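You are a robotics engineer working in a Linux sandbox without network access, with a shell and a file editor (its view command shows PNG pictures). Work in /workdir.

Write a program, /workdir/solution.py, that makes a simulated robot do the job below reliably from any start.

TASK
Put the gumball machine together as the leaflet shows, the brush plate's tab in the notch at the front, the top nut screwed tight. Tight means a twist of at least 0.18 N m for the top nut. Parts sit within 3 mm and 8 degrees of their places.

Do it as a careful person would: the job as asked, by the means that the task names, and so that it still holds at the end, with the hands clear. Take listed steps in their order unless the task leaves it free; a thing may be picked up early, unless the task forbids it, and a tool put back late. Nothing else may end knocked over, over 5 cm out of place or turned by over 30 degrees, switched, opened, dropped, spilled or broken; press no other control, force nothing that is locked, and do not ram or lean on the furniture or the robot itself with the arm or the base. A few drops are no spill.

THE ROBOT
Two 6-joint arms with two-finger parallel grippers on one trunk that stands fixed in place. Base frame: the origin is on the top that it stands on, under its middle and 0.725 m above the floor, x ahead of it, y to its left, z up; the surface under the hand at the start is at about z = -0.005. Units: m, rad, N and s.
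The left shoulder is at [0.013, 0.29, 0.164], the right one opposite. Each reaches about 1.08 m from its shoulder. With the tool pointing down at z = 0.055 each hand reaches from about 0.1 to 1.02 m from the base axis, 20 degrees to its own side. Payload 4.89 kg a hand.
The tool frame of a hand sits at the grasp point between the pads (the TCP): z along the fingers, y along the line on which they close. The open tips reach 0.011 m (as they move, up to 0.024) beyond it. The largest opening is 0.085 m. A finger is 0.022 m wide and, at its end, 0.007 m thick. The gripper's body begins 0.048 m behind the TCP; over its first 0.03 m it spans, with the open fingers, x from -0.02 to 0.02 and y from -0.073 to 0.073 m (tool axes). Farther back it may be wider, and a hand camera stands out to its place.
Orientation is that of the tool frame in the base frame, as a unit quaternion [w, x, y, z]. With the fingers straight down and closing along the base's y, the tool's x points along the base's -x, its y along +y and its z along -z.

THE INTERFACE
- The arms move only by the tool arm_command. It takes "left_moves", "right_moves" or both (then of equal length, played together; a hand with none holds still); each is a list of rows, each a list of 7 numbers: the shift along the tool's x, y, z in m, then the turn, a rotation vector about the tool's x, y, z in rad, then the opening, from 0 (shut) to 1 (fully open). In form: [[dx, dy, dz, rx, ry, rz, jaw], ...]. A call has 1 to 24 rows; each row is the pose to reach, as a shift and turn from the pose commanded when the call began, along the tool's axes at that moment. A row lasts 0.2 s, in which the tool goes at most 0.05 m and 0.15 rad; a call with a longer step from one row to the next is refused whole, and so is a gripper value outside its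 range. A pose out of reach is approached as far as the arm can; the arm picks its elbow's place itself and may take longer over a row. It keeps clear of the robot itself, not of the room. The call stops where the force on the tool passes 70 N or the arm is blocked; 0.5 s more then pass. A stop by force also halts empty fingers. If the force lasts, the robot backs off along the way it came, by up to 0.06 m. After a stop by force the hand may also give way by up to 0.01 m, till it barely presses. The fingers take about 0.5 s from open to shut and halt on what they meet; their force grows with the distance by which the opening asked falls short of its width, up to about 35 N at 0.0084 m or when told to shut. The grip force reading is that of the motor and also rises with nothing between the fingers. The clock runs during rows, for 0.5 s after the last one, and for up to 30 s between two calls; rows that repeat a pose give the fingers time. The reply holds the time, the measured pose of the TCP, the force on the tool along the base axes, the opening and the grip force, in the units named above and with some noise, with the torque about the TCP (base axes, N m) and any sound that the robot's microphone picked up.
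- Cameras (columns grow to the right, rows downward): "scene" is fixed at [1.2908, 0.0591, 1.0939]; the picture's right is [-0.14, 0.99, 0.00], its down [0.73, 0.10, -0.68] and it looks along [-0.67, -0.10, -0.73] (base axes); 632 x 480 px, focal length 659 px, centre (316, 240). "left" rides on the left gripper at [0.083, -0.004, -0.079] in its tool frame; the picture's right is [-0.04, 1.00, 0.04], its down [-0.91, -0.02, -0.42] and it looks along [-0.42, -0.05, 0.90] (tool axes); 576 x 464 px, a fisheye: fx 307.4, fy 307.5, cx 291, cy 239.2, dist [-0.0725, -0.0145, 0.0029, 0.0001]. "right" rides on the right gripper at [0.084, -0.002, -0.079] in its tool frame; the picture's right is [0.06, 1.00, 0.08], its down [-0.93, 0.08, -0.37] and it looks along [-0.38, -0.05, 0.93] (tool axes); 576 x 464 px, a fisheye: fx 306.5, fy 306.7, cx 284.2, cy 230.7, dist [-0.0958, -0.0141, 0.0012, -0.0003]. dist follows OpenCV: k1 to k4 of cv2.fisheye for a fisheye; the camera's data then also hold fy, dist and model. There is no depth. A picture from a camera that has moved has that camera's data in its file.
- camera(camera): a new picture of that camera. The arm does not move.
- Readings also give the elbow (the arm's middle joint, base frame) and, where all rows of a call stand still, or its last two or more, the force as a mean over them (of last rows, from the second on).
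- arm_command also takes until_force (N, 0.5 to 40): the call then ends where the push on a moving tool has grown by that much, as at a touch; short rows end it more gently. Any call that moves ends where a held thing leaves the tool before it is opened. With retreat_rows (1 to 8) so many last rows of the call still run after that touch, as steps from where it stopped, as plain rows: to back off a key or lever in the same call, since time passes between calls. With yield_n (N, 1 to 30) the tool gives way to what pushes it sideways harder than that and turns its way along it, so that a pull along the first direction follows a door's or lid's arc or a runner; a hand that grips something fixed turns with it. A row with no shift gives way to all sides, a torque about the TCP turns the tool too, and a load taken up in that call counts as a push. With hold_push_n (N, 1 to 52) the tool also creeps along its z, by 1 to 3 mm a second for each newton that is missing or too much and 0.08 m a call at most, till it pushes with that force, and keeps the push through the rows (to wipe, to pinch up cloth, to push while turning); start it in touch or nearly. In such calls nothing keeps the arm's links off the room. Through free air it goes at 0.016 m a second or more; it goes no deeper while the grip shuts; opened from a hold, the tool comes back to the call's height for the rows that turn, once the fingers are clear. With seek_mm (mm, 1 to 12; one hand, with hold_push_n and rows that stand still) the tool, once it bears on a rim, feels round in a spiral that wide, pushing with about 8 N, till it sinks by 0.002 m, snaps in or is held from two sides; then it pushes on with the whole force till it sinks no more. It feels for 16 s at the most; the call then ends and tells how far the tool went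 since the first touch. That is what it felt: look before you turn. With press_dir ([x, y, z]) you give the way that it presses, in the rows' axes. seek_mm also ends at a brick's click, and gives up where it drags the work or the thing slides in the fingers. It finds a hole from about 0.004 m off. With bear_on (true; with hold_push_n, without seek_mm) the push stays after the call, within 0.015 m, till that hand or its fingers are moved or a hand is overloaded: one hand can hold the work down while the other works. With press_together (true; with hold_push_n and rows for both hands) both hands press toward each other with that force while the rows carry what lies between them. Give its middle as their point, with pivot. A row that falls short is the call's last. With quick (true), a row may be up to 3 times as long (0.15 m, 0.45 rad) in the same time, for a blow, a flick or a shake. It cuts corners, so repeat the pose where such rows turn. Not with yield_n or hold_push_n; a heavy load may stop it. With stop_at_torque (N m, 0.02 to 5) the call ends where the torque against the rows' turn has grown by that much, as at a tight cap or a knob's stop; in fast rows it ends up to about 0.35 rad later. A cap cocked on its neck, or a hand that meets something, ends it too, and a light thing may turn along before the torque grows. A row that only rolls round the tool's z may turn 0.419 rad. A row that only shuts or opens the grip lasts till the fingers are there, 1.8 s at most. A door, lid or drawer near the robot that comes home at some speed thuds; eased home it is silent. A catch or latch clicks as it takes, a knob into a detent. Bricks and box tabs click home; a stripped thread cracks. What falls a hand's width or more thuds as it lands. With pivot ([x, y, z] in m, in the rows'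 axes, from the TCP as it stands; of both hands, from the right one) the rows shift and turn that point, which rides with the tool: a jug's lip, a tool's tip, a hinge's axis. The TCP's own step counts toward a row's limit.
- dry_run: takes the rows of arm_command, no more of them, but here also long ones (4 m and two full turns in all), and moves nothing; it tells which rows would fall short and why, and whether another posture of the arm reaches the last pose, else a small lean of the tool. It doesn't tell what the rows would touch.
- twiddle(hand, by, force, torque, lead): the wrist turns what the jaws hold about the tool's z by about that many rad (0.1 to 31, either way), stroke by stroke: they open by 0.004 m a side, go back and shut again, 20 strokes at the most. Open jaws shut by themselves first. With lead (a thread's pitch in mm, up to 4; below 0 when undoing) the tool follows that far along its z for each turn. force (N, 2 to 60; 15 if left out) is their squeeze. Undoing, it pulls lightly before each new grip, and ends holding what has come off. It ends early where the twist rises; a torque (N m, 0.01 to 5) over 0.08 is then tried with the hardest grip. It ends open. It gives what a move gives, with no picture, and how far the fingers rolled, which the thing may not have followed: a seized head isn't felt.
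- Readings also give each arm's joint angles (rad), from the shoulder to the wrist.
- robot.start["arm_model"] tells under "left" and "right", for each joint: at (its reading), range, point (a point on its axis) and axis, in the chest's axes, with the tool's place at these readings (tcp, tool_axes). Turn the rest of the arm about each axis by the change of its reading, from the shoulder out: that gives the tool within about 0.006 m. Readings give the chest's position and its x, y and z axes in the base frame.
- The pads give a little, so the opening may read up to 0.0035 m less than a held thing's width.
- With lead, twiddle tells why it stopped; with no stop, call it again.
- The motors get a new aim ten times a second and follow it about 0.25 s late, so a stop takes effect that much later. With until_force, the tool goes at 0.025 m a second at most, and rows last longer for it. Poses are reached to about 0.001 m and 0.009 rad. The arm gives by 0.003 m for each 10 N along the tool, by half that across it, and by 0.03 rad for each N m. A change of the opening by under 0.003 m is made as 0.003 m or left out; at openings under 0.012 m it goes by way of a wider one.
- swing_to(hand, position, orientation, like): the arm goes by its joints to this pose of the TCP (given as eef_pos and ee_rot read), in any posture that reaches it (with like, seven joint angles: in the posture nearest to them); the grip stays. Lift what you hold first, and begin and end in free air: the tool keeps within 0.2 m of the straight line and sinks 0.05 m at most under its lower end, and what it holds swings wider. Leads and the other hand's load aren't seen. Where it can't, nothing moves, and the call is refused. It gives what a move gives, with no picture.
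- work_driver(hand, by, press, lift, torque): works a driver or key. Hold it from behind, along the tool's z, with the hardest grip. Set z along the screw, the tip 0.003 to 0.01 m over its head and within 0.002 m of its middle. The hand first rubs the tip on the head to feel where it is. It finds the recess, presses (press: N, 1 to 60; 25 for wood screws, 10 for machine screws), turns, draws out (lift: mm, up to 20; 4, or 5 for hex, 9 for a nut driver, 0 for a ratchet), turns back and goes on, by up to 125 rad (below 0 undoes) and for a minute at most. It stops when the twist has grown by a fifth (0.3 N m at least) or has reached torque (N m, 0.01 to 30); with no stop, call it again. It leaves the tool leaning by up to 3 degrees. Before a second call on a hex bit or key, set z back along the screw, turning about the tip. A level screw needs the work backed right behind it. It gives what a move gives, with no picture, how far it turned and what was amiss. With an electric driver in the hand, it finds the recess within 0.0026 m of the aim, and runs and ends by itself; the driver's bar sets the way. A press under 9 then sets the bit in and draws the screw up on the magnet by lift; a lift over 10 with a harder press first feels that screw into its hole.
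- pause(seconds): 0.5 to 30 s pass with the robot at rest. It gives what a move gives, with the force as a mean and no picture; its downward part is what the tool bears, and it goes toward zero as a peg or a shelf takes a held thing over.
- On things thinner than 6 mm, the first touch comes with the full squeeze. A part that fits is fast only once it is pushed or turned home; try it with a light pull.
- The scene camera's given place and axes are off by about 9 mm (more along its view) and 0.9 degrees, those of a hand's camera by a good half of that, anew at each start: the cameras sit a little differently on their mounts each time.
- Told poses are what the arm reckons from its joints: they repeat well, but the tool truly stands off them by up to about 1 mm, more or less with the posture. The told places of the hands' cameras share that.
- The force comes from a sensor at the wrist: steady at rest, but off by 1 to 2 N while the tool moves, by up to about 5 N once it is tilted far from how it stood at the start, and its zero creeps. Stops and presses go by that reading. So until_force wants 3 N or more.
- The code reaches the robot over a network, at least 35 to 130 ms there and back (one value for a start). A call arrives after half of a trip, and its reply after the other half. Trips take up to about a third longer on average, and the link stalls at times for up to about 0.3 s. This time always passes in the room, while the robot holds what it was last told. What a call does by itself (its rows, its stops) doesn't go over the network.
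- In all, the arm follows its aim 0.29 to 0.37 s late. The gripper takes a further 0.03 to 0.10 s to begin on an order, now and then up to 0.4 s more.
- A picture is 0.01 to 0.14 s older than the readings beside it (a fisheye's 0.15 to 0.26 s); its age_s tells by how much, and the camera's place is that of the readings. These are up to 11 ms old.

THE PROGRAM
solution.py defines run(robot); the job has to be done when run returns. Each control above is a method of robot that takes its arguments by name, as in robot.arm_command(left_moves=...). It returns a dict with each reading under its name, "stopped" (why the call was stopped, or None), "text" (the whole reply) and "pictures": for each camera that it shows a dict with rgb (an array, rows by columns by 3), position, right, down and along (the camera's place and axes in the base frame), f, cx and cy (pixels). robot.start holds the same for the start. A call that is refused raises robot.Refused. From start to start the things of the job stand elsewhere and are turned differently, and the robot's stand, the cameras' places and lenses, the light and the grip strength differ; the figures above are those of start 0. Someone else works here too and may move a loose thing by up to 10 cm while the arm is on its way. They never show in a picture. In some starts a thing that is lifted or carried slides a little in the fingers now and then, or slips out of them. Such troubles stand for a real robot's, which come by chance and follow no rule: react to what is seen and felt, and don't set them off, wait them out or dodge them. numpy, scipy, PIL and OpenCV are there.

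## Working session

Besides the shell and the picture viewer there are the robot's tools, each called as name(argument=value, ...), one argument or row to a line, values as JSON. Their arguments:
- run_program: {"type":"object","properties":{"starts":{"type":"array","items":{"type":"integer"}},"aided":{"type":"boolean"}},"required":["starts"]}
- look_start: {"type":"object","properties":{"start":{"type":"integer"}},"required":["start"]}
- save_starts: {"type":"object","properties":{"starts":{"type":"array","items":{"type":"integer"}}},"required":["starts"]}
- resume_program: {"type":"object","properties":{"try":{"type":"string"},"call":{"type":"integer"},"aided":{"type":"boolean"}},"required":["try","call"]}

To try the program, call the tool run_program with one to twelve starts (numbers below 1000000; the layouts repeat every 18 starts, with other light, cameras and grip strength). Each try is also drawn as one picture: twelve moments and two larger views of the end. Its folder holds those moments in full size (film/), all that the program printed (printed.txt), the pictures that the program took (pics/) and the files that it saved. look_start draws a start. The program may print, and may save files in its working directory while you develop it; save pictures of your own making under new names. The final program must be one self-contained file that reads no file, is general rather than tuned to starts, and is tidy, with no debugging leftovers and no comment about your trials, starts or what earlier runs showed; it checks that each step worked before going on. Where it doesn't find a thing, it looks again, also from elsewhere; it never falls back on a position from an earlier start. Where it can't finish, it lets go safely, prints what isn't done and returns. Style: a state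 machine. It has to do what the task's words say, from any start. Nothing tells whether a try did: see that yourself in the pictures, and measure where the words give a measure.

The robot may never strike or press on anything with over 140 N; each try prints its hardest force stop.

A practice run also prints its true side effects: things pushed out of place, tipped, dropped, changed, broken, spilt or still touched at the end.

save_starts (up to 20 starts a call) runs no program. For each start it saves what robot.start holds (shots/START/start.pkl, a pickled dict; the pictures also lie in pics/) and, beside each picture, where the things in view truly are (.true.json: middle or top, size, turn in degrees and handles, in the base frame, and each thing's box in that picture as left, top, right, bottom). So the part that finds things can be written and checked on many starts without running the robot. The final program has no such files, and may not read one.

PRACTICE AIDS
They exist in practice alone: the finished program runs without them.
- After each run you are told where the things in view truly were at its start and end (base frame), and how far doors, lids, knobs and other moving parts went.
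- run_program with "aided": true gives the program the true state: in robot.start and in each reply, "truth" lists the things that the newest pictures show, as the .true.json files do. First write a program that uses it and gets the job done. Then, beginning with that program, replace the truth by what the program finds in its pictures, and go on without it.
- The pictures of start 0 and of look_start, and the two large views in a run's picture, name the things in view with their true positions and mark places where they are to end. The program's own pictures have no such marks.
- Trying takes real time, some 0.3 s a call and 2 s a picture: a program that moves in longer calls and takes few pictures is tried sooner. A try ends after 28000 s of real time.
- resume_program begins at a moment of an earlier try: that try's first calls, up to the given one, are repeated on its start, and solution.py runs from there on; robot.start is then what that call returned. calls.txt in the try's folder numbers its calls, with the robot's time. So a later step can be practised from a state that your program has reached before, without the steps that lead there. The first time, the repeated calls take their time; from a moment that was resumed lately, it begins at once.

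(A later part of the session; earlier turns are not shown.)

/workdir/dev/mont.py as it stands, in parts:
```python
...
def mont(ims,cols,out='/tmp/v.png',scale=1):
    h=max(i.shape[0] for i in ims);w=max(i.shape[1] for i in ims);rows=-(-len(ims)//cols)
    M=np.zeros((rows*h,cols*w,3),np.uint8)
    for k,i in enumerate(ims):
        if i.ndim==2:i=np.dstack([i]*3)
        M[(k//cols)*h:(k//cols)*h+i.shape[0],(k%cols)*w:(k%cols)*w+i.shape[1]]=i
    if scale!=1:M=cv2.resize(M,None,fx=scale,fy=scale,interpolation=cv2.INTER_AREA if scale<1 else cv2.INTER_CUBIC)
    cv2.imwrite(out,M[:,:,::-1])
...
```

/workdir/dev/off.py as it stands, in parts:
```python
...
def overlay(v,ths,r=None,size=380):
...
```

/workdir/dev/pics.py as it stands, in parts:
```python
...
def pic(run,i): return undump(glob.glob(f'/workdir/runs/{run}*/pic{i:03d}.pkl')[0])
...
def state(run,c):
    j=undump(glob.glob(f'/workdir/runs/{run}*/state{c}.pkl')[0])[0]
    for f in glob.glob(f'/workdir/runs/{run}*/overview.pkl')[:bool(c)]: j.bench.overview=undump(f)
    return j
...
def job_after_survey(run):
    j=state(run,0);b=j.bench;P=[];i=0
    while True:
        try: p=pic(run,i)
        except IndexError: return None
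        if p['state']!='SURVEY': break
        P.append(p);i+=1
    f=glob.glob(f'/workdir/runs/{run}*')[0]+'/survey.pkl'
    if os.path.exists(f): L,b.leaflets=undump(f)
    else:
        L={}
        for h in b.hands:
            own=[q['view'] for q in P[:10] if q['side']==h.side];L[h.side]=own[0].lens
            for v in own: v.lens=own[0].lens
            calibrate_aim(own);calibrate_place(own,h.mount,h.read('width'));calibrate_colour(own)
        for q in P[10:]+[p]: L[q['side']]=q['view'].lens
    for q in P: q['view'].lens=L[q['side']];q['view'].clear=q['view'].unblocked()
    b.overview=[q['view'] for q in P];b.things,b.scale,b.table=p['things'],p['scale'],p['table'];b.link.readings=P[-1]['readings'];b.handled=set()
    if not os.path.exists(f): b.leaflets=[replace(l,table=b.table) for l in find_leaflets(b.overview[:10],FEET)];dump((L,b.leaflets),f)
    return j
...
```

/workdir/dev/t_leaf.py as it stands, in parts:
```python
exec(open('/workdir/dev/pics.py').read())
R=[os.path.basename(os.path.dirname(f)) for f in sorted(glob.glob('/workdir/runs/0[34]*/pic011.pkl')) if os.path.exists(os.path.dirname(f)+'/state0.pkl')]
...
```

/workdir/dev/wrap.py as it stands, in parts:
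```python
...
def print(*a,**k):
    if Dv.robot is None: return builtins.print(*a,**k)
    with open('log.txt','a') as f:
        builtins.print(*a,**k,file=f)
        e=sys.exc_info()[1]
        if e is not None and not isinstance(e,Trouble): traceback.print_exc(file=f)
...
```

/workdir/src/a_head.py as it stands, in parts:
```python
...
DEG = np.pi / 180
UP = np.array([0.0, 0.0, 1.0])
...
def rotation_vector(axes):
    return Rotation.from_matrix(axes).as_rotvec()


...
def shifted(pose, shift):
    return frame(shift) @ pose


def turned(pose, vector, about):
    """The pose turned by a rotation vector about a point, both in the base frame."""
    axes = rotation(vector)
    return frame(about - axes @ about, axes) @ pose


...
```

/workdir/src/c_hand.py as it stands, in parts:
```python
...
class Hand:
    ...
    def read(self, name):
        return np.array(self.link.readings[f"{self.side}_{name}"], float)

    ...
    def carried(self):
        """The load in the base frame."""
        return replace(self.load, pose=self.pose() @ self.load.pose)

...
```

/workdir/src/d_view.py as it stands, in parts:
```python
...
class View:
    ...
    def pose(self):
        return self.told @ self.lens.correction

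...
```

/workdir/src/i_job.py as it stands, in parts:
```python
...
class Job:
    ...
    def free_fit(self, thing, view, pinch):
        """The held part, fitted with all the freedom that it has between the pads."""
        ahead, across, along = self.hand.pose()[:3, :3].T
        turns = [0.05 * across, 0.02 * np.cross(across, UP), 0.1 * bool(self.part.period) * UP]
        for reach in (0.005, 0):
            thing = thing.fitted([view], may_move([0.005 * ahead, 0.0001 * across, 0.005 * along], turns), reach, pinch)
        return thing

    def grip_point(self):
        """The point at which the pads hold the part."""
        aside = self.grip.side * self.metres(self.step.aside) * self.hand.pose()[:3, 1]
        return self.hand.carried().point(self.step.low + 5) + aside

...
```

```bash
cd /workdir && sed -n 140,200p runs/064_start406/log.txt | cut -c1-200; rm -f /tmp/v.png; python dev/pics.py 064_start406 77 78 79 80 81 82
```

```text
    grip right (42, -1) 1 yaws 128 472 room 35 
[call 269 t 626 real 786] 4 APPROACH
    fit globe pic 74 agree 0.64 seen 0.83 shift [-0.3  1.1  0. ] yaw 0.0 true-est [ 1. -1. -1.] tall -2
    fit globe pic 75 agree 0.66 seen 0.76 shift [0.3 0.2 0. ] yaw 0.0 true-est [ 1. -1. -1.] tall -2
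[call 274 t 636 real 795] 4 GRASP
    fit globe pic 76 agree 0.59 seen 0.62 shift [-0.7  0.4  0. ] yaw 0.0 true-est [ 1. -1. -1.] tall +0
    hold pic 77 agree 0.63 free 0.69 slide [-0.  -0.  -0.8] turn [ 0.4 -0.2  0.4] true-est [ 0. -1. -1.] tall +2
[call 282 t 646 real 805] 4 CARRY
    route [[0.74, 0.17, 0.04, 2.23], [0.69, 0.04, 0.04, 2.1], [0.69, 0.04, 0.29, 2.1], [0.62, -0.16, 0.29, 1.96]]
[call 284 t 656 real 815] 4 AIM
    hold pic 78 agree 0.50 free 0.51 slide [ 0.3  0.2 -0.3] turn [ 0.3 -0.3  0.3] true-est [ 1. -2. -1.] tall +2
    fit base pic 80 agree 0.62 seen 1.77 shift [-0.4  0.7  0.7] yaw -0.4 true-est [-0. -1. -1.] tall -1 yaw -1
    hold pic 81 agree 0.50 free 0.44 slide [0. 0. 0.] turn [0. 0. 0.] true-est [ -5.   2. -10.] tall +12
AIM: the globe does not show in the fingers
[call 291 t 664 real 830] 4 RECOVER
[call 291 t 664 real 830] 4 SET_DOWN
    route planner
    ! 292 heard: thud
    ! 292 stopped in row 21 (right hand): the held thing left the tool; the commanded pose is now the measured one
SET_DOWN: the globe slipped out of the fingers
[call 292 t 670 real 837] 4 RECOVER
[call 296 t 676 real 842] 4 SEEK
    fit base pic 83 agree 0.82 seen 2.00 shift [-0.  -0.4  0. ] yaw -0.9 true-est [-0. -1. -1.] tall -1 yaw 0
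    find globe pic 83 False
    find globe pic 83 False
    find globe pic 84 False
    find globe pic 85 False
    find globe pic 86 ('0.67', 90, array([0.1548, 0.2663, 0.0762]), array([-0.9368,  0.1957,  0.2899]), 'true-est [ 1. -0. -0.] tall +113 yaw 15')
    find globe pic 88 ('0.56', 90, array([0.1544, 0.2658, 0.0762]), array([-0.9316,  0.2028,  0.3016]), 'true-est [ 2.  0. -0.] tall +113 yaw 7')
[call 313 t 739 real 933] 4 CHOOSE
    grip right (45, np.float64(-0.05634918610404682)) -1 yaws -12 315 room 49 [0.2744 0.2658]
[call 313 t 739 real 936] 4 APPROACH
APPROACH: no free way for the right arm
[call 313 t 739 real 936] 4 RECOVER
[call 313 t 739 real 936] 4 SEEK
    fit base pic 90 agree 0.81 seen 2.00 shift [-0.1  0.1  0. ] yaw 0.9 true-est [-0. -1. -1.] tall -1 yaw -1
    find globe pic 90 False
    find globe pic 90 False
    find globe pic 91 False
    find globe pic 92 ('0.51', 90, array([0.1558, 0.2661, 0.0762]), array([-0.9328,  0.1712,  0.3171]), 'true-est [ 0.  1. -0.] tall +114 yaw 25')
    find globe pic 94 ('0.57', 90, array([0.1545, 0.2668, 0.0762]), array([-0.9365,  0.1845,  0.2982]), 'true-est [ 1.  0. -0.] tall +114 yaw 7')
[call 328 t 798 real 1012] 4 CHOOSE
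    grip left (52, np.float64(1.9554475428355182)) -1 yaws -11 15 room 20 [ 0.3443 -0.0644]
[call 328 t 798 real 1015] 4 APPROACH
    fit globe pic 95 agree 0.70 seen 0.85 shift [2.2 2.5 0.6] yaw -10.1 true-est [-0.  0. -0.] tall +114 yaw 19
[call 332 t 818 real 1032] 4 GRASP
[call 336 t 826 real 1038] 4 STAND_UP
[call 337 t 828 real 1040] 4 SET_DOWN
    route planner
    ! 338 stopped in row 23 (left hand): the held thing left the tool; the commanded pose is now the measured one
SET_DOWN: the globe slipped out of the fingers
[call 338 t 834 real 1047] 4 RECOVER
[call 342 t 839 real 1050] 4 SEEK
    fit base pic 97 agree 0.75 seen 2.00 shift [ 0.1 -0.8  0. ] yaw -0.5 
    find globe pic 97 False
    find globe pic 97 False
    find globe pic 98 False
    find globe pic 99 False
    find globe pic 100 False
    find globe pic 101 False
    find globe pic 102 False
```

View /tmp/v.png

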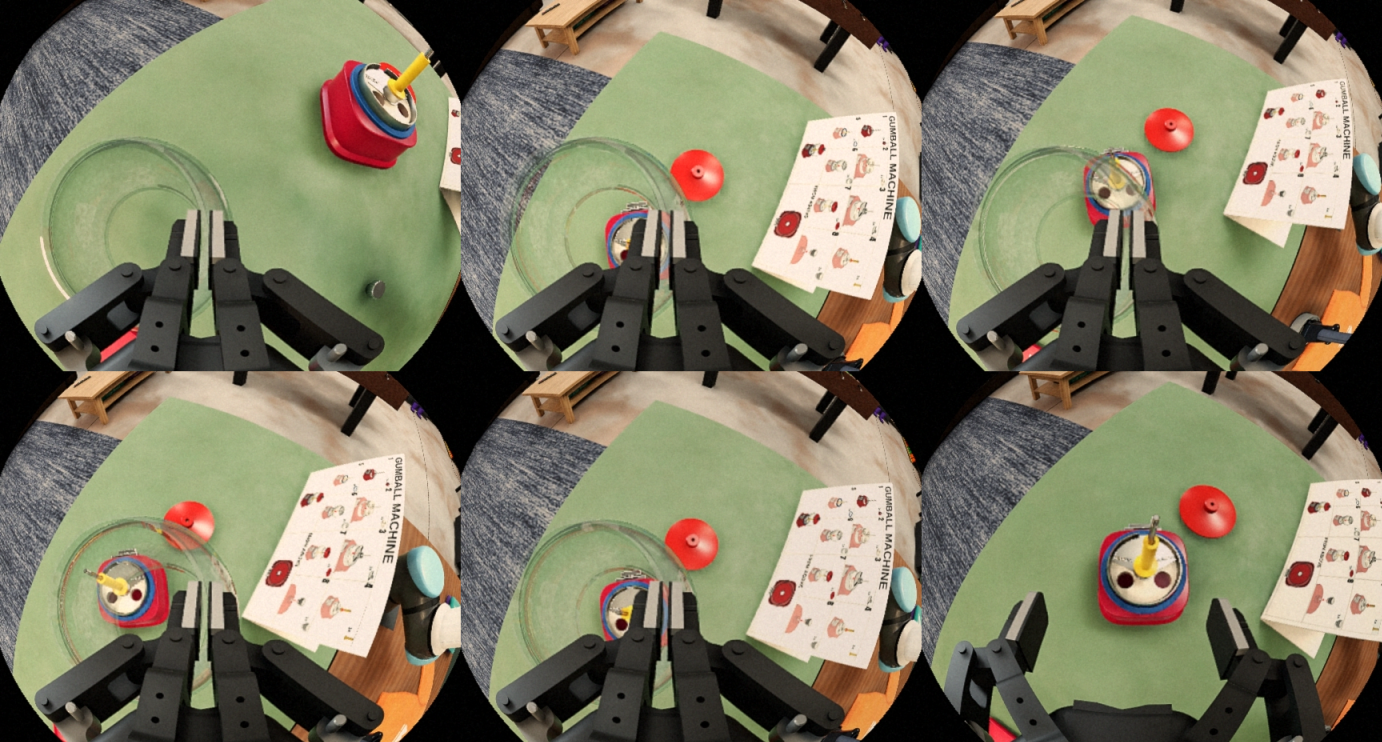

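```bash
cd /workdir && grep -h "pic.*slide" runs/0[4-6]*/log.txt | grep SLID | wc -l; grep "pic.*slide" runs/0[4-6]*/log.txt | grep SLID | cut -c1-190; grep "does not show in the fingers" runs/0[4-6]*/log.txt | cut -c1-150
cat > /tmp/t.py <<'E'
import sys;sys.argv=['x']
exec(open('/workdir/dev/pics.py').read())
run='064_start406'
j=state(run,284)
ims=[]
for i in (78,79,80,81):
    p=pic(run,i);j.bench.link.readings=p['readings'];h=j.hand;h.load=p['held']
    view=p['view'];was=h.carried();across=h.pose()[:3,1];pinch=j.grip_point()
    guesses = [(slide,sag,replace(was, pose=shifted(turned(was.pose, sag * DEG * across, pinch), -slide * UP))) for slide in (0, 0.005, 0.011) for sag in (0, -8, 8)]
    R=[]
    for s,g,t in guesses:
        f=j.free_fit(t,view,pinch);R.append(f)
        print(i,s,g,'%.2f'%f.agreement,((f.middle-was.middle)*1e3).round(1),(rotation_vector(f.pose[:3,:3]@was.pose[:3,:3].T)/DEG).round(1))
    ims.append(overlay(view,[max(R,key=lambda t:t.agreement)],size=600))
print(h.pose())
mont(ims,2)
E
rm -f /tmp/v.png; python /tmp/t.py
```

```text
121
runs/041_start58/log.txt:    SLID pic 17 agree 0.96 free 0.96 slide [-2.8 -0.3  5.1] turn [ 1.2  1.4 -4.4] true-est [-1. -1.  2.] tall +3 yaw 0
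runs/041_start58/log.txt:    SLID pic 21 agree 0.93 free 0.93 slide [-12.5   0.    7.9] turn [ 0.9  0.1 -0.9] true-est [ -1.   4. -17.] tall +18 yaw -0
runs/041_start79/log.txt:    SLID pic 79 agree 0.95 free 1.00 slide [-0.5 -0.1 -0. ] turn [15.3 -6.1 -8.3] true-est [-1. -3. -4.] tall +12 yaw -10
runs/041_start80/log.txt:    SLID pic 93 agree 0.76 free 0.79 slide [ 2.  -0.1 -1.6] turn [ 0.   0.6 -0. ] true-est [-0.  1. -2.] tall -0
runs/041_start82/log.txt:    SLID pic 17 agree 0.95 free 0.95 slide [ 0.5  0.1 -0.2] turn [-1.5 -0.2  3.5] true-est [ 1. -1.  1.] tall +1 yaw -0
runs/041_start82/log.txt:    SLID pic 87 agree 0.31 free 0.41 slide [-1.5  0.5 -0.7] turn [-0.3 -0.1 -0.3] true-est [-2.  1. -3.] tall +3
runs/041_start82/log.txt:    SLID pic 109 agree 0.85 free 0.95 slide [0.9 0.4 4.5] turn [-3.1  1.1  0. ] true-est [ 1. -1.  1.] tall +1
runs/041_start82/log.txt:    SLID pic 132 agree 0.33 free 0.56 slide [ 6.  -0.  -3.1] turn [ 2.  10.  -0.4] true-est [14. -8. -2.] tall -0
runs/041_start82/log.txt:    SLID pic 133 agree 0.40 free 0.50 slide [-2.8 -0.5  0.5] turn [-0.  0.  0.] true-est [ 8. -5.  7.] tall +5
runs/041_start82/log.txt:    SLID pic 141 agree 0.38 free 0.57 slide [7.7 0.7 4.6] turn [ 1.5  4.3 -0.5] true-est [12. -9. 16.] tall +5
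runs/041_start82/log.txt:    SLID pic 142 agree 0.17 free 0.56 slide [ 7.5  0.2 -4.2] turn [ 3.6  5.9 -1.1] true-est [ 18. -13.  14.] tall +8
runs/041_start84/log.txt:    SLID pic 68 agree 0.68 free 0.63 slide [ 0.9  1.4 -1.7] turn [ 1.6 -0.5  1.5] true-est [ 0. -0.  2.] tall +10
runs/041_start84/log.txt:    SLID pic 101 agree 0.80 free 0.84 slide [ 1.  -0.1 -1.3] turn [ 1.1 -2.   0. ] true-est [-1. -0. -0.] tall +1
runs/041_start88/log.txt:    SLID pic 29 agree 0.61 free 0.63 slide [ 0.9 -0.2 -0.4] turn [ 0.2  4.8 -2.8] true-est [-2.  2. -0.] tall +0 yaw -2
runs/041_start88/log.txt:    SLID pic 63 agree 0.70 free 0.79 slide [-1.  -0.2 -1.5] turn [ 0. -0.  0.] true-est [-2. -1. -1.] tall +2
runs/041_start89/log.txt:    SLID pic 69 agree 0.70 free 0.70 slide [ 0.4 -0.9 -1.2] turn [-1.  -0.2 -0.9] true-est [0. 0. 0.] tall +4
runs/044_start150/log.txt:    SLID pic 32 agree 0.73 free 0.78 slide [0.3 0.4 0.1] turn [ 2.5  0.  -4.8] true-est [0. 0. 1.] tall +0 yaw -2
runs/044_start150/log.txt:    SLID pic 38 agree 0.62 free 0.71 slide [-1.1 -0.2 -1.6] turn [ 7.   0.  -4.7] true-est [-1. -2. -1.] tall +0 yaw 0
runs/044_start150/log.txt:    SLID pic 89 agree 0.69 free 0.74 slide [-1.6 -0.   1.9] turn [0.3 1.3 0.2] true-est [ 0. -0. -0.] tall +3
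runs/044_start150/log.txt:    SLID pic 101 agree 0.65 free 0.82 slide [1.9 0.1 0. ] turn [0. 0. 0.] true-est [ 2. -1. -2.] tall +0
runs/044_start150/log.txt:    SLID pic 103 agree 0.45 free 0.65 slide [2.1 0.1 0. ] turn [ 0. -0. -0.] true-est [ 4. -1. -4.] tall -1
runs/044_start150/log.txt:    SLID pic 107 agree 0.77 free 0.76 slide [-1.9 -0.3  2. ] turn [-1.5  2.5 -0.2] true-est [ 1. -1. -1.] tall +0
runs/044_start151/log.txt:    SLID pic 27 agree 0.66 free 0.61 slide [ 0.  -0.4  0.1] turn [-14.5   0.    9.9] true-est [ 0. -5.  0.] tall +0 yaw 14
runs/044_start151/log.txt:    SLID pic 40 agree 0.45 free 0.57 slide [ 0.2 -0.   0.3] turn [-17.4   3.1  12.7] true-est [ 1. -3.  1.] tall +16 yaw 13
runs/044_start151/log.txt:    SLID pic 83 agree 0.75 free 0.62 slide [ 1.3 -1.7 -1.3] turn [-1.7 -0.2 -1.5] true-est [-2.  0.  0.] tall +9
runs/044_start151/log.txt:    SLID pic 108 agree 0.71 free 0.80 slide [ 0.5 -0.1 -1.2] turn [-1.  -7.   0.1] true-est [-1. -1. -0.] tall -0
runs/044_start151/log.txt:    SLID pic 113 agree 0.69 free 0.72 slide [ 2.8 -0.2 -2.6] turn [-1.7  8.7 -0.3] true-est [ 0.  1. -3.] tall +3
runs/044_start152/log.txt:    SLID pic 64 agree 0.67 free 0.62 slide [ 1.1 -1.  -1.2] turn [-1.4 -0.3 -1.2] true-est [ 0. -1.  1.] tall +7
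runs/044_start154/log.txt:    SLID pic 30 agree 1.00 free 1.00 slide [-0.6  0.2 -0.9] turn [-4.3  0.   2.9] true-est [ 1.  1. -0.] tall +1 yaw 0
runs/044_start154/log.txt:    SLID pic 33 agree 0.94 free 0.91 slide [-0.3 -0.1 -0.4] turn [-5.8  0.   3.9] true-est [-0.  0.  0.] tall +1 yaw -0
runs/044_start154/log.txt:    SLID pic 41 agree 0.59 free 0.67 slide [0.1 0.  0. ] turn [-1.7  0.   6.4] true-est [-1.  0. -0.] tall +2 yaw 2
runs/044_start154/log.txt:    SLID pic 42 agree 0.68 free 0.67 slide [-0.2  0.3 -0.1] turn [ 0.8 -0.  -2.9] true-est [ 1.  0. -0.] tall +1 yaw 0
runs/044_start154/log.txt:    SLID pic 47 agree 0.71 free 0.74 slide [-2.9 -0.1  4.9] turn [-6.   0.7  3.1] true-est [-1.  0.  2.] tall +4 yaw 0
runs/044_start154/log.txt:    SLID pic 50 agree 0.60 free 0.63 slide [-4.6 -0.4  1.4] turn [ 0.2  0.4 -0.4] true-est [-0.  0.  2.] tall +2 yaw -0
runs/044_start154/log.txt:    SLID pic 71 agree 0.84 free 0.85 slide [-3.3 -0.1  1.3] turn [-0.6 -0.2 -0.5] true-est [-0. -1.  0.] tall +6
runs/044_start154/log.txt:    SLID pic 107 agree 0.63 free 0.64 slide [-2.3  0.3 10.8] turn [-2.6  6.2 -0. ] true-est [-8. -2.  7.] tall +2
runs/044_start154/log.txt:    SLID pic 110 agree 0.64 free 0.65 slide [-5.9  0.3  2.6] turn [-1.1  6.8  0.2] true-est [-17.  -4.   7.] tall +5
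runs/044_start154/log.txt:    SLID pic 112 agree 0.32 free 0.45 slide [-1.5  0.1 -2.2] turn [-1.5 -0.1  0.3] true-est [-18.  -5.   3.] tall +9
runs/044_start154/log.txt:    SLID pic 115 agree 0.42 free 0.54 slide [-1.2  0.9 11.9] turn [ 0.2 -1.3 -0.1] true-est [-21.  -6.  14.] tall +9
runs/044_start156/log.txt:    SLID pic 64 agree 0.75 free 0.76 slide [ 0.8  1.  -1.4] turn [ 1.4 -0.4  1.2] true-est [ 1. -1.  1.] tall +8
runs/044_start157/log.txt:    SLID pic 41 agree 1.00 free 1.00 slide [-28.8   0.3  23.6] turn [ 2.  -0.2 -1.5] true-est [ 1. -1.  2.] tall +3 yaw -0
runs/044_start157/log.txt:    SLID pic 97 agree 0.65 free 0.73 slide [-3.5 -0.2  2.2] turn [ 0.6 -0.9  0.8] true-est [-0. -2.  2.] tall +3
runs/044_start157/log.txt:    SLID pic 117 agree 0.53 free 0.53 slide [ 3.1  0.1 -3.7] turn [-3.8 -0.1 -3.4] true-est [0. 0. 1.] tall +11
runs/044_start158/log.txt:    SLID pic 17 agree 0.93 free 0.94 slide [-2.1  0.7 -1.5] turn [-6.3  1.8  4. ] true-est [-1. -0.  0.] tall +4 yaw 0
runs/044_start158/log.txt:    SLID pic 65 agree 0.48 free 0.47 slide [-7.  -0.4  7.3] turn [ 0.8 -0.   0.8] true-est [-1. -0.  2.] tall +3
runs/044_start158/log.txt:    SLID pic 69 agree 0.50 free 0.49 slide [-4.1  0.1  1.1] turn [2.3 4.7 2.4] true-est [-2. -0.  1.] tall +10
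runs/044_start159/log.txt:    SLID pic 98 agree 0.41 free 0.65 slide [-5.6  0.4  5.9] turn [-3.4  1.  -0. ] true-est [-3.  0.  4.] tall -0
runs/044_start159/log.txt:    SLID pic 99 agree 0.43 free 0.59 slide [-1.9  0.1  0.7] turn [-0.7 -1.2 -0.1] true-est [-6.  1.  5.] tall +1
runs/044_start161/log.txt:    SLID pic 58 agree 0.73 free 0.81 slide [ 1.5 -0.2  2.1] turn [ 0. -0. -0.] true-est [ 0. -0. -1.] tall +4
runs/044_start161/log.txt:    SLID pic 69 agree 0.72 free 0.71 slide [ 0.5 -1.1 -1.6] turn [-1.3 -0.4 -1.2] true-est [ 0. -1. -0.] tall +6
runs/045_start163/log.txt:    SLID pic 25 agree 0.77 free 0.90 slide [-1.1  0.2 -1.3] turn [-3.3  0.   2.8] true-est [ 0. -0. -1.] tall +3 yaw -0
runs/045_start163/log.txt:    SLID pic 41 agree 0.78 free 0.78 slide [-1.8  0.   2. ] turn [-1.  -0.1 -1. ] true-est [-1. -0.  0.] tall +1 yaw -0
runs/045_start163/log.txt:    SLID pic 64 agree 0.75 free 0.81 slide [2.3 0.4 3.4] turn [-0. -0. -0.] true-est [ 1. -2.  0.] tall +11
runs/045_start164/log.txt:    SLID pic 25 agree 0.88 free 0.90 slide [-0.2  0.1 -0.3] turn [ 4.2  0.  -2.8] true-est [-1. -1. -0.] tall +1 yaw -1
runs/045_start164/log.txt:    SLID pic 51 agree 0.76 free 0.77 slide [-0.1  0.1 -0.2] turn [-2.4 -0.   1.6] true-est [ 1. -1. -1.] tall +0 yaw -2
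runs/045_start164/log.txt:    SLID pic 76 agree 0.78 free 0.78 slide [-5.  -0.1  2.1] turn [2.1 0.4 3.7] true-est [-1. -0. -1.] tall +11
runs/045_start164/log.txt:    SLID pic 103 agree 0.64 free 0.67 slide [-1.5  0.3 -1.8] turn [-0. -0.  0.] true-est [ 0.  0. -0.] tall +2
runs/045_start164/log.txt:    SLID pic 111 agree 0.75 free 0.77 slide [-0.9 -0.  14.9] turn [-0.3 -0.4 -0. ] true-est [ 1.  0. -0.] tall +0
runs/045_start164/log.txt:    SLID pic 124 agree 0.51 free 0.68 slide [-1.9 -0.1  0. ] turn [-0.  0. -0.] true-est [ 2.  2. -1.] tall +2
runs/045_start165/log.txt:    SLID pic 17 agree 0.89 free 0.89 slide [ 0.  -0.1  0.1] turn [ 2.2 -0.  -1.5] true-est [ 0. -0. -1.] tall +1 yaw 0
runs/045_start165/log.txt:    SLID pic 56 agree 0.71 free 0.70 slide [-3.  -0.2  5. ] turn [ 1.6 -0.8  2.2] true-est [ 0.  0. -0.] tall +8
runs/045_start165/log.txt:    SLID pic 68 agree 0.54 free 0.57 slide [-5.5  0.3  2.7] turn [ 2.1 -1.5  2. ] true-est [-0.  0. -0.] tall +8
runs/045_start165/log.txt:    SLID pic 76 agree 0.64 free 0.67 slide [-1.4  0.4 -1.7] turn [-0.  0.  0.] true-est [ 0. -1. -1.] tall +2
runs/045_start165/log.txt:    SLID pic 77 agree 0.69 free 0.69 slide [ 0.7 -0.2  5.7] turn [ 0.3 -5.5  0.3] true-est [ 4.  2. -1.] tall +8
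runs/045_start166/log.txt:    SLID pic 29 agree 0.61 free 0.66 slide [-1.8 -0.1  1.3] turn [-0.5 -3.9  0.7] true-est [-2.  1.  4.] tall +5 yaw -1
runs/045_start166/log.txt:    SLID pic 90 agree 0.49 free 0.52 slide [-2.8  0.3  5.1] turn [1.5 0.4 1.3] true-est [-0. -3.  6.] tall +1
runs/045_start180/log.txt:    SLID pic 21 agree 0.84 free 0.87 slide [-0.3  0.2 -0.4] turn [-2.8 -0.   1.9] true-est [0. 1. 2.] tall +1 yaw -0
runs/045_start180/log.txt:    SLID pic 22 agree 0.77 free 0.85 slide [ 0.3 -0.3  0.5] turn [-8.3  0.   5.6] true-est [1. 1. 2.] tall +0 yaw 1
runs/045_start180/log.txt:    SLID pic 25 agree 0.58 free 0.74 slide [-1.5  0.2 -2.3] turn [-0.8 -0.   0.5] true-est [ 0.  1. -1.] tall +5 yaw -0
runs/045_start180/log.txt:    SLID pic 26 agree 0.70 free 0.78 slide [-2.3  0.   2.1] turn [-0.4  2.4 -0.2] true-est [0. 0. 2.] tall +6 yaw 0
runs/045_start180/log.txt:    SLID pic 34 agree 0.63 free 0.65 slide [0.6 0.3 0.7] turn [ 2.6  0.  -2.1] true-est [-1. -1.  1.] tall +5 yaw 0
runs/045_start180/log.txt:    SLID pic 69 agree 0.50 free 0.56 slide [ 0.5  0.  -1.5] turn [-1.2  0.2 -1.1] true-est [1. 1. 2.] tall +7
runs/045_start180/log.txt:    SLID pic 107 agree 0.68 free 0.75 slide [ 1.3  0.2 -1.7] turn [ 1.3 -5.2 -0.2] true-est [-0.  0.  0.] tall -0
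runs/045_start180/log.txt:    SLID pic 111 agree 0.60 free 0.72 slide [ 1.7 -0.2 -1.7] turn [-1.4  1.6 -0.1] true-est [ 0. -1. -1.] tall +3
runs/045_start181/log.txt:    SLID pic 32 agree 0.63 free 0.70 slide [-1.6  0.  -1.9] turn [-0.2 -0.   0.2] true-est [-1. -1. -5.] tall +5 yaw 1
runs/045_start182/log.txt:    SLID pic 69 agree 0.33 free 0.43 slide [-0.7 -0.1 -2. ] turn [0.7 0.1 0.7] true-est [-4. -0. -2.] tall +2
runs/045_start184/log.txt:    SLID pic 29 agree 0.67 free 0.69 slide [-2.6 -0.1  0.9] turn [-2.4 -4.7  0.2] true-est [-0.  2.  3.] tall +6 yaw 0
runs/045_start184/log.txt:    SLID pic 32 agree 0.51 free 0.67 slide [-0.8 -0.3 -1.5] turn [-1.9  0.   1.1] true-est [1. 1. 2.] tall +3 yaw 2
runs/045_start184/log.txt:    SLID pic 53 agree 0.83 free 0.92 slide [-1.9  1.2 -1.7] turn [-0. -0.  0.] true-est [ 0. -1.  0.] tall +7
runs/045_start184/log.txt:    SLID pic 77 agree 0.65 free 0.70 slide [-4.3  0.2  3.5] turn [0.3 2.4 0.4] true-est [-0.  2.  2.] tall +13
runs/045_start185/log.txt:    SLID pic 62 agree 0.77 free 0.79 slide [-4.1 -0.4  2.7] turn [2.  1.5 2.6] true-est [-1.  0. -0.] tall +9
runs/045_start185/log.txt:    SLID pic 71 agree 0.91 free 0.93 slide [-1.5 -0.1  4.5] turn [-0.5  3.6 -1. ] true-est [ 0. -0. -0.] tall +8
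runs/045_start185/log.txt:    SLID pic 82 agree 0.70 free 0.72 slide [ 1.1  0.9 -0.9] turn [ 1.2 -0.5  1.1] true-est [-0. -0. -0.] tall +5
runs/045_start185/log.txt:    SLID pic 134 agree 0.70 free 0.70 slide [ 1.4 -0.1  7.8] turn [-0.5 -5.3 -0.6] true-est [6. 1. 1.] tall +12
runs/045_start185/log.txt:    SLID pic 162 agree 0.58 free 0.70 slide [ 1.9  0.1 -0. ] turn [-0. -0.  0.] true-est [ 2.  1. -2.] tall +1
runs/045_start185/log.txt:    SLID pic 163 agree 0.56 free 0.77 slide [-3.1 -0.1  3.1] turn [ 1.  -0.2 -0. ] true-est [ 0. -0.  1.] tall +1
runs/047_start201/log.txt:    SLID pic 56 agree 0.83 free 0.85 slide [-3.6 -0.3  3.6] turn [1.6 1.8 2.4] true-est [-1. -0. -0.] tall +9
runs/048_start218/log.txt:    SLID pic 126 agree 0.36 free 0.47 slide [-0.7 -0.5  0. ] turn [ 0.  -0.   6.2] true-est [-1. -3. -1.] tall +8 yaw 10
runs/048_start218/log.txt:    SLID pic 127 agree 0.55 free 0.73 slide [-0.6 -0.3  0. ] turn [ -0.1   0.  -11.3] true-est [ 0. -1. -5.] tall +22 yaw 5
runs/048_start226/log.txt:    SLID pic 17 agree 0.92 free 0.94 slide [-0.7 -0.2 -0.3] turn [-1.4 -0.   2.7] true-est [ 0. -0. -2.] tall +1 yaw -1
runs/048_start227/log.txt:    SLID pic 33 agree 0.68 free 0.74 slide [-0.2  0.3 -0. ] turn [-0.8 -0.   3.1] true-est [-1.  0.  2.] tall -0 yaw 1
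runs/059_start219/log.txt:    SLID pic 16 agree 0.63 free 0.67 slide [-1.2  0.3 -1.4] turn [ 0.  0. -0.] true-est [-1. -0.  1.] tall +3
runs/063_start302/log.txt:    SLID pic 79 agree 0.63 free 0.69 slide [-0.8  0.3  2.5] turn [-0.3  2.2 -0.4] true-est [0. 2. 0.] tall +8
runs/063_start313/log.txt:    SLID pic 24 agree 0.82 free 0.83 slide [-3.3  0.1 -0.6] turn [0.1 3.  0. ] true-est [-2. -0. -1.] tall +5 yaw 0
runs/063_start313/log.txt:    SLID pic 27 agree 0.57 free 0.74 slide [-1.6  0.  -2.1] turn [ 0.1 -0.  -0.1] true-est [-2.  1. -5.] tall +7 yaw 0
runs/063_start313/log.txt:    SLID pic 34 agree 0.64 free 0.68 slide [-0.  -0.1 -0. ] turn [-4.6  0.   3.1] true-est [ 1. -1. -0.] tall +0 yaw 0
runs/063_start313/log.txt:    SLID pic 59 agree 0.83 free 0.83 slide [-3.4 -0.2  1.2] turn [1.9 0.2 2.5] true-est [-2. -1. -1.] tall +7
runs/063_start313/log.txt:    SLID pic 71 agree 0.52 free 0.70 slide [ 1.2 -0.3  1.7] turn [0. 0. 0.] true-est [ 0. -1. -1.] tall +2
runs/063_start313/log.txt:    SLID pic 74 agree 0.61 free 0.69 slide [-0.2 -0.1  2. ] turn [-0.6  0.9 -0.9] true-est [ 0. -0.  0.] tall +6
runs/064_start401/log.txt:    SLID pic 29 agree 0.68 free 0.78 slide [ 0.8  0.1 -0. ] turn [-0.5 -3.3 -0.7] true-est [ 1. -0. -2.] tall +1 yaw 0
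runs/064_start401/log.txt:    SLID pic 98 agree 0.80 free 0.82 slide [-0.8  0.1  0.8] turn [1.4 7.5 0. ] true-est [-2. -0. -2.] tall +4
runs/064_start402/log.txt:    SLID pic 34 agree 0.70 free 0.71 slide [-4.  -0.2  0.5] turn [-0.9  2.8  0.1] true-est [ 0. -0.  1.] tall +7 yaw 1
runs/064_start402/log.txt:    SLID pic 37 agree 0.61 free 0.75 slide [-1.2  0.  -1.3] turn [ 0. -0. -0.] true-est [ 1. -1. -1.] tall +7 yaw 0
runs/064_start402/log.txt:    SLID pic 80 agree 0.49 free 0.61 slide [1.6 0.6 1.4] turn [0. 0. 0.] true-est [-1.  1.  1.] tall +9
runs/064_start402/log.txt:    SLID pic 88 agree 0.59 free 0.66 slide [-0.9 -0.3 -1.8] turn [-0.6 -0.3 -0.6] true-est [ 1.  2. -2.] tall +7
runs/064_start403/log.txt:    SLID pic 27 agree 0.60 free 0.71 slide [0.1 0.3 0.1] turn [-2.6 -0.   1.8] true-est [ 1. -1.  1.] tall +0 yaw -1
runs/064_start403/log.txt:    SLID pic 63 agree 0.79 free 0.76 slide [ 1.1 -1.  -1.4] turn [-1.6 -0.4 -1.4] true-est [-1.  1. -0.] tall +8
runs/064_start403/log.txt:    SLID pic 88 agree 0.83 free 0.83 slide [ 1.1  0.1 -1.6] turn [ 2.  -6.2 -0.1] true-est [-1.  0. -1.] tall -0
runs/064_start403/log.txt:    SLID pic 117 agree 0.74 free 0.74 slide [ 1.6  0.1 -1.9] turn [0.  0.7 0. ] true-est [-1.  1. -2.] tall +1
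runs/064_start403/log.txt:    SLID pic 120 agree 0.71 free 0.95 slide [-1.1 -0.   1.2] turn [ 0.  -1.3 -0. ] true-est [-2. -1. -1.] tall +1
runs/064_start405/log.txt:    SLID pic 71 agree 0.65 free 0.72 slide [-1.2  0.5  2.2] turn [-1.7 -0.4 -1.6] true-est [ 1. -2. -3.] tall +6
runs/064_start406/log.txt:    SLID pic 28 agree 0.92 free 0.92 slide [-0.3  0.1 -0.5] turn [-2.7 -0.   1.8] true-est [ 0. -1. -1.] tall -0 yaw 0
runs/064_start406/log.txt:    SLID pic 41 agree 0.76 free 0.78 slide [0.2 0.2 0.3] turn [-4.2  0.   3.5] true-est [ 1. -2. -0.] tall +1 yaw 1
runs/064_start406/log.txt:    SLID pic 42 agree 0.62 free 0.67 slide [-6.  -0.   2.9] turn [ 0.1 -0.8 -0.3] true-est [ 0.  1. -0.] tall -0 yaw -1
runs/064_start406/log.txt:    SLID pic 66 agree 0.77 free 0.80 slide [-9.2  0.4  6.3] turn [-3.1  1.4 -2.5] true-est [ 0. -1.  1.] tall +17
runs/064_start407/log.txt:    SLID pic 99 agree 0.84 free 0.90 slide [ 0.5 -0.2 -1.9] turn [ 0.2 -0.7  0.2] true-est [-1. -2. -3.] tall +0
runs/064_start409/log.txt:    SLID pic 34 agree 0.60 free 0.65 slide [1.1 0.2 0.2] turn [ 2.4  5.6 -2.3] true-est [ 1.  1. -2.] tall +10 yaw 2
runs/064_start411/log.txt:    SLID pic 37 agree 0.59 free 0.75 slide [ 0.2 -0.4  0.3] turn [ 4.8 -0.  -3.2] true-est [ 0.  1. -1.] tall +0 yaw -1
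runs/064_start411/log.txt:    SLID pic 41 agree 0.47 free 0.60 slide [0.1 0.1 0.1] turn [-2.6  0.   1.7] true-est [ 0. -1. -1.] tall +0 yaw 1
runs/064_start411/log.txt:    SLID pic 106 agree 0.43 free 0.80 slide [-3.6  0.   3.9] turn [ 0.6  2.4 -0. ] true-est [-2.  1.  3.] tall -0
runs/064_start411/log.txt:    SLID pic 107 agree 0.66 free 0.78 slide [-0.5 -0.2 -0.6] turn [-1.5 -6.2  0.2] true-est [-3.  1.  2.] tall +2
runs/044_start151/log.txt:GRASP: the brush plate does not show in the fingers
runs/044_start154/log.txt:LOWER: the top nut does not show in the fingers
runs/045_start185/log.txt:AIM: the lid does not show in the fingers
runs/063_start303/log.txt:AIM: the top nut does not show in the fingers
runs/064_start406/log.txt:AIM: the globe does not show in the fingers
78 0 0 0.51 [ 0.5  0.3 -0.3] [ 0.6 -0.4  0. ]
78 0 -8 0.26 [-1.7  5.1  0.8] [5.6 2.  0. ]
78 0 8 0.27 [ 2.9 -2.1  1.4] [-5.  -4.3 -0.1]
78 0.005 0 0.40 [ 0.4 -0.7 -4.5] [ 0.5  0.2 -0. ]
78 0.005 -8 0.31 [-1.8  3.6 -1.1] [ 4.5  2.3 -0. ]
78 0.005 8 0.31 [ 4.5 -1.9 -0.6] [-4.  -5.3 -0.2]
78 0.011 0 0.40 [  3.2  -3.2 -10. ] [-0.6 -1.6 -0. ]
78 0.011 -8 0.31 [ 0.5  2.4 -8.7] [6.2 1.4 0.1]
78 0.011 8 0.26 [  4.4  -3.4 -10.4] [-5.1 -4.6 -0.2]
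79 0 0 0.33 [-1.9 -0.4 -7.5] [0.7 2.4 0. ]
79 0 -8 0.33 [-2.5  0.2 -6.2] [ 5.1  4.4 -0.1]
79 0 8 0.12 [ 3.8 -6.2  4.2] [-7.5 -4.2 -0.1]
79 0.005 0 0.35 [-1.6 -0.2 -7.6] [0.1 1.7 0. ]
79 0.005 -8 0.35 [-1.8 -0.1 -7.2] [ 4.9  3.8 -0.1]
79 0.005 8 0.20 [-0.1 -4.1 -7.5] [-6.6 -1.1  0.1]
79 0.011 0 0.36 [  2.    0.5 -12.2] [ 0.4 -1.7 -0. ]
79 0.011 -8 0.37 [ -0.3   4.6 -11.2] [5.4 0.8 0.1]
79 0.011 8 0.30 [-0.7 -0.8 -9.5] [-4.8 -1.2  0. ]
80 0 0 0.27 [-0.9  0.8 -8.5] [2.1 1.6 0. ]
80 0 -8 0.32 [-2.3  2.  -6.3] [ 6.   4.  -0.1]
80 0 8 0.14 [ 2.3 -1.7  8.4] [-6.1 -4.  -0.1]
80 0.005 0 0.48 [-5.1  1.8 -8.6] [ 0.2  4.1 -0. ]
80 0.005 -8 0.44 [-5.4  1.9 -8.6] [ 2.8  5.2 -0.3]
80 0.005 8 0.20 [-1.1 -4.2 -6.4] [-7.2 -0.4  0.2]
80 0.011 0 0.45 [-4.4  1.7 -9.1] [0.1 3.1 0. ]
80 0.011 -8 0.33 [ -2.7   1.4 -11.7] [ 5.   3.8 -0.1]
80 0.011 8 0.29 [  0.3  -6.1 -12.8] [-7.9 -1.6  0.1]
81 0 0 0.39 [-5.7  1.8 -4.3] [ 1.8  5.4 -0.1]
81 0 -8 0.30 [-5.1  2.  -5.2] [ 5.4  6.1 -0.5]
81 0 8 0.14 [ 4.3 -6.6  4.9] [-8.6 -4.9  0.2]
81 0.005 0 0.33 [-4.8  3.  -5.4] [ 1.8  4.1 -0.1]
81 0.005 -8 0.32 [-3.5  3.3 -7.5] [ 7.3  4.9 -0.3]
81 0.005 8 0.14 [  4.  -10.4  -5.6] [-8.  -3.   0.2]
81 0.011 0 0.44 [ -5.5   2.4 -13.3] [ 0.4  3.9 -0.1]
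81 0.011 -8 0.34 [ -4.4   1.8 -15.2] [ 6.6  5.6 -0.4]
81 0.011 8 0.18 [  2.8  -3.3 -10.6] [-6.3 -3.8  0.1]
[[ 0.3012 -0.9237  0.2366  0.5669]
 [-0.6813 -0.3821 -0.6244 -0.1709]
 [ 0.6672  0.0269 -0.7444  0.43  ]
 [ 0.      0.      0.      1.    ]]
```

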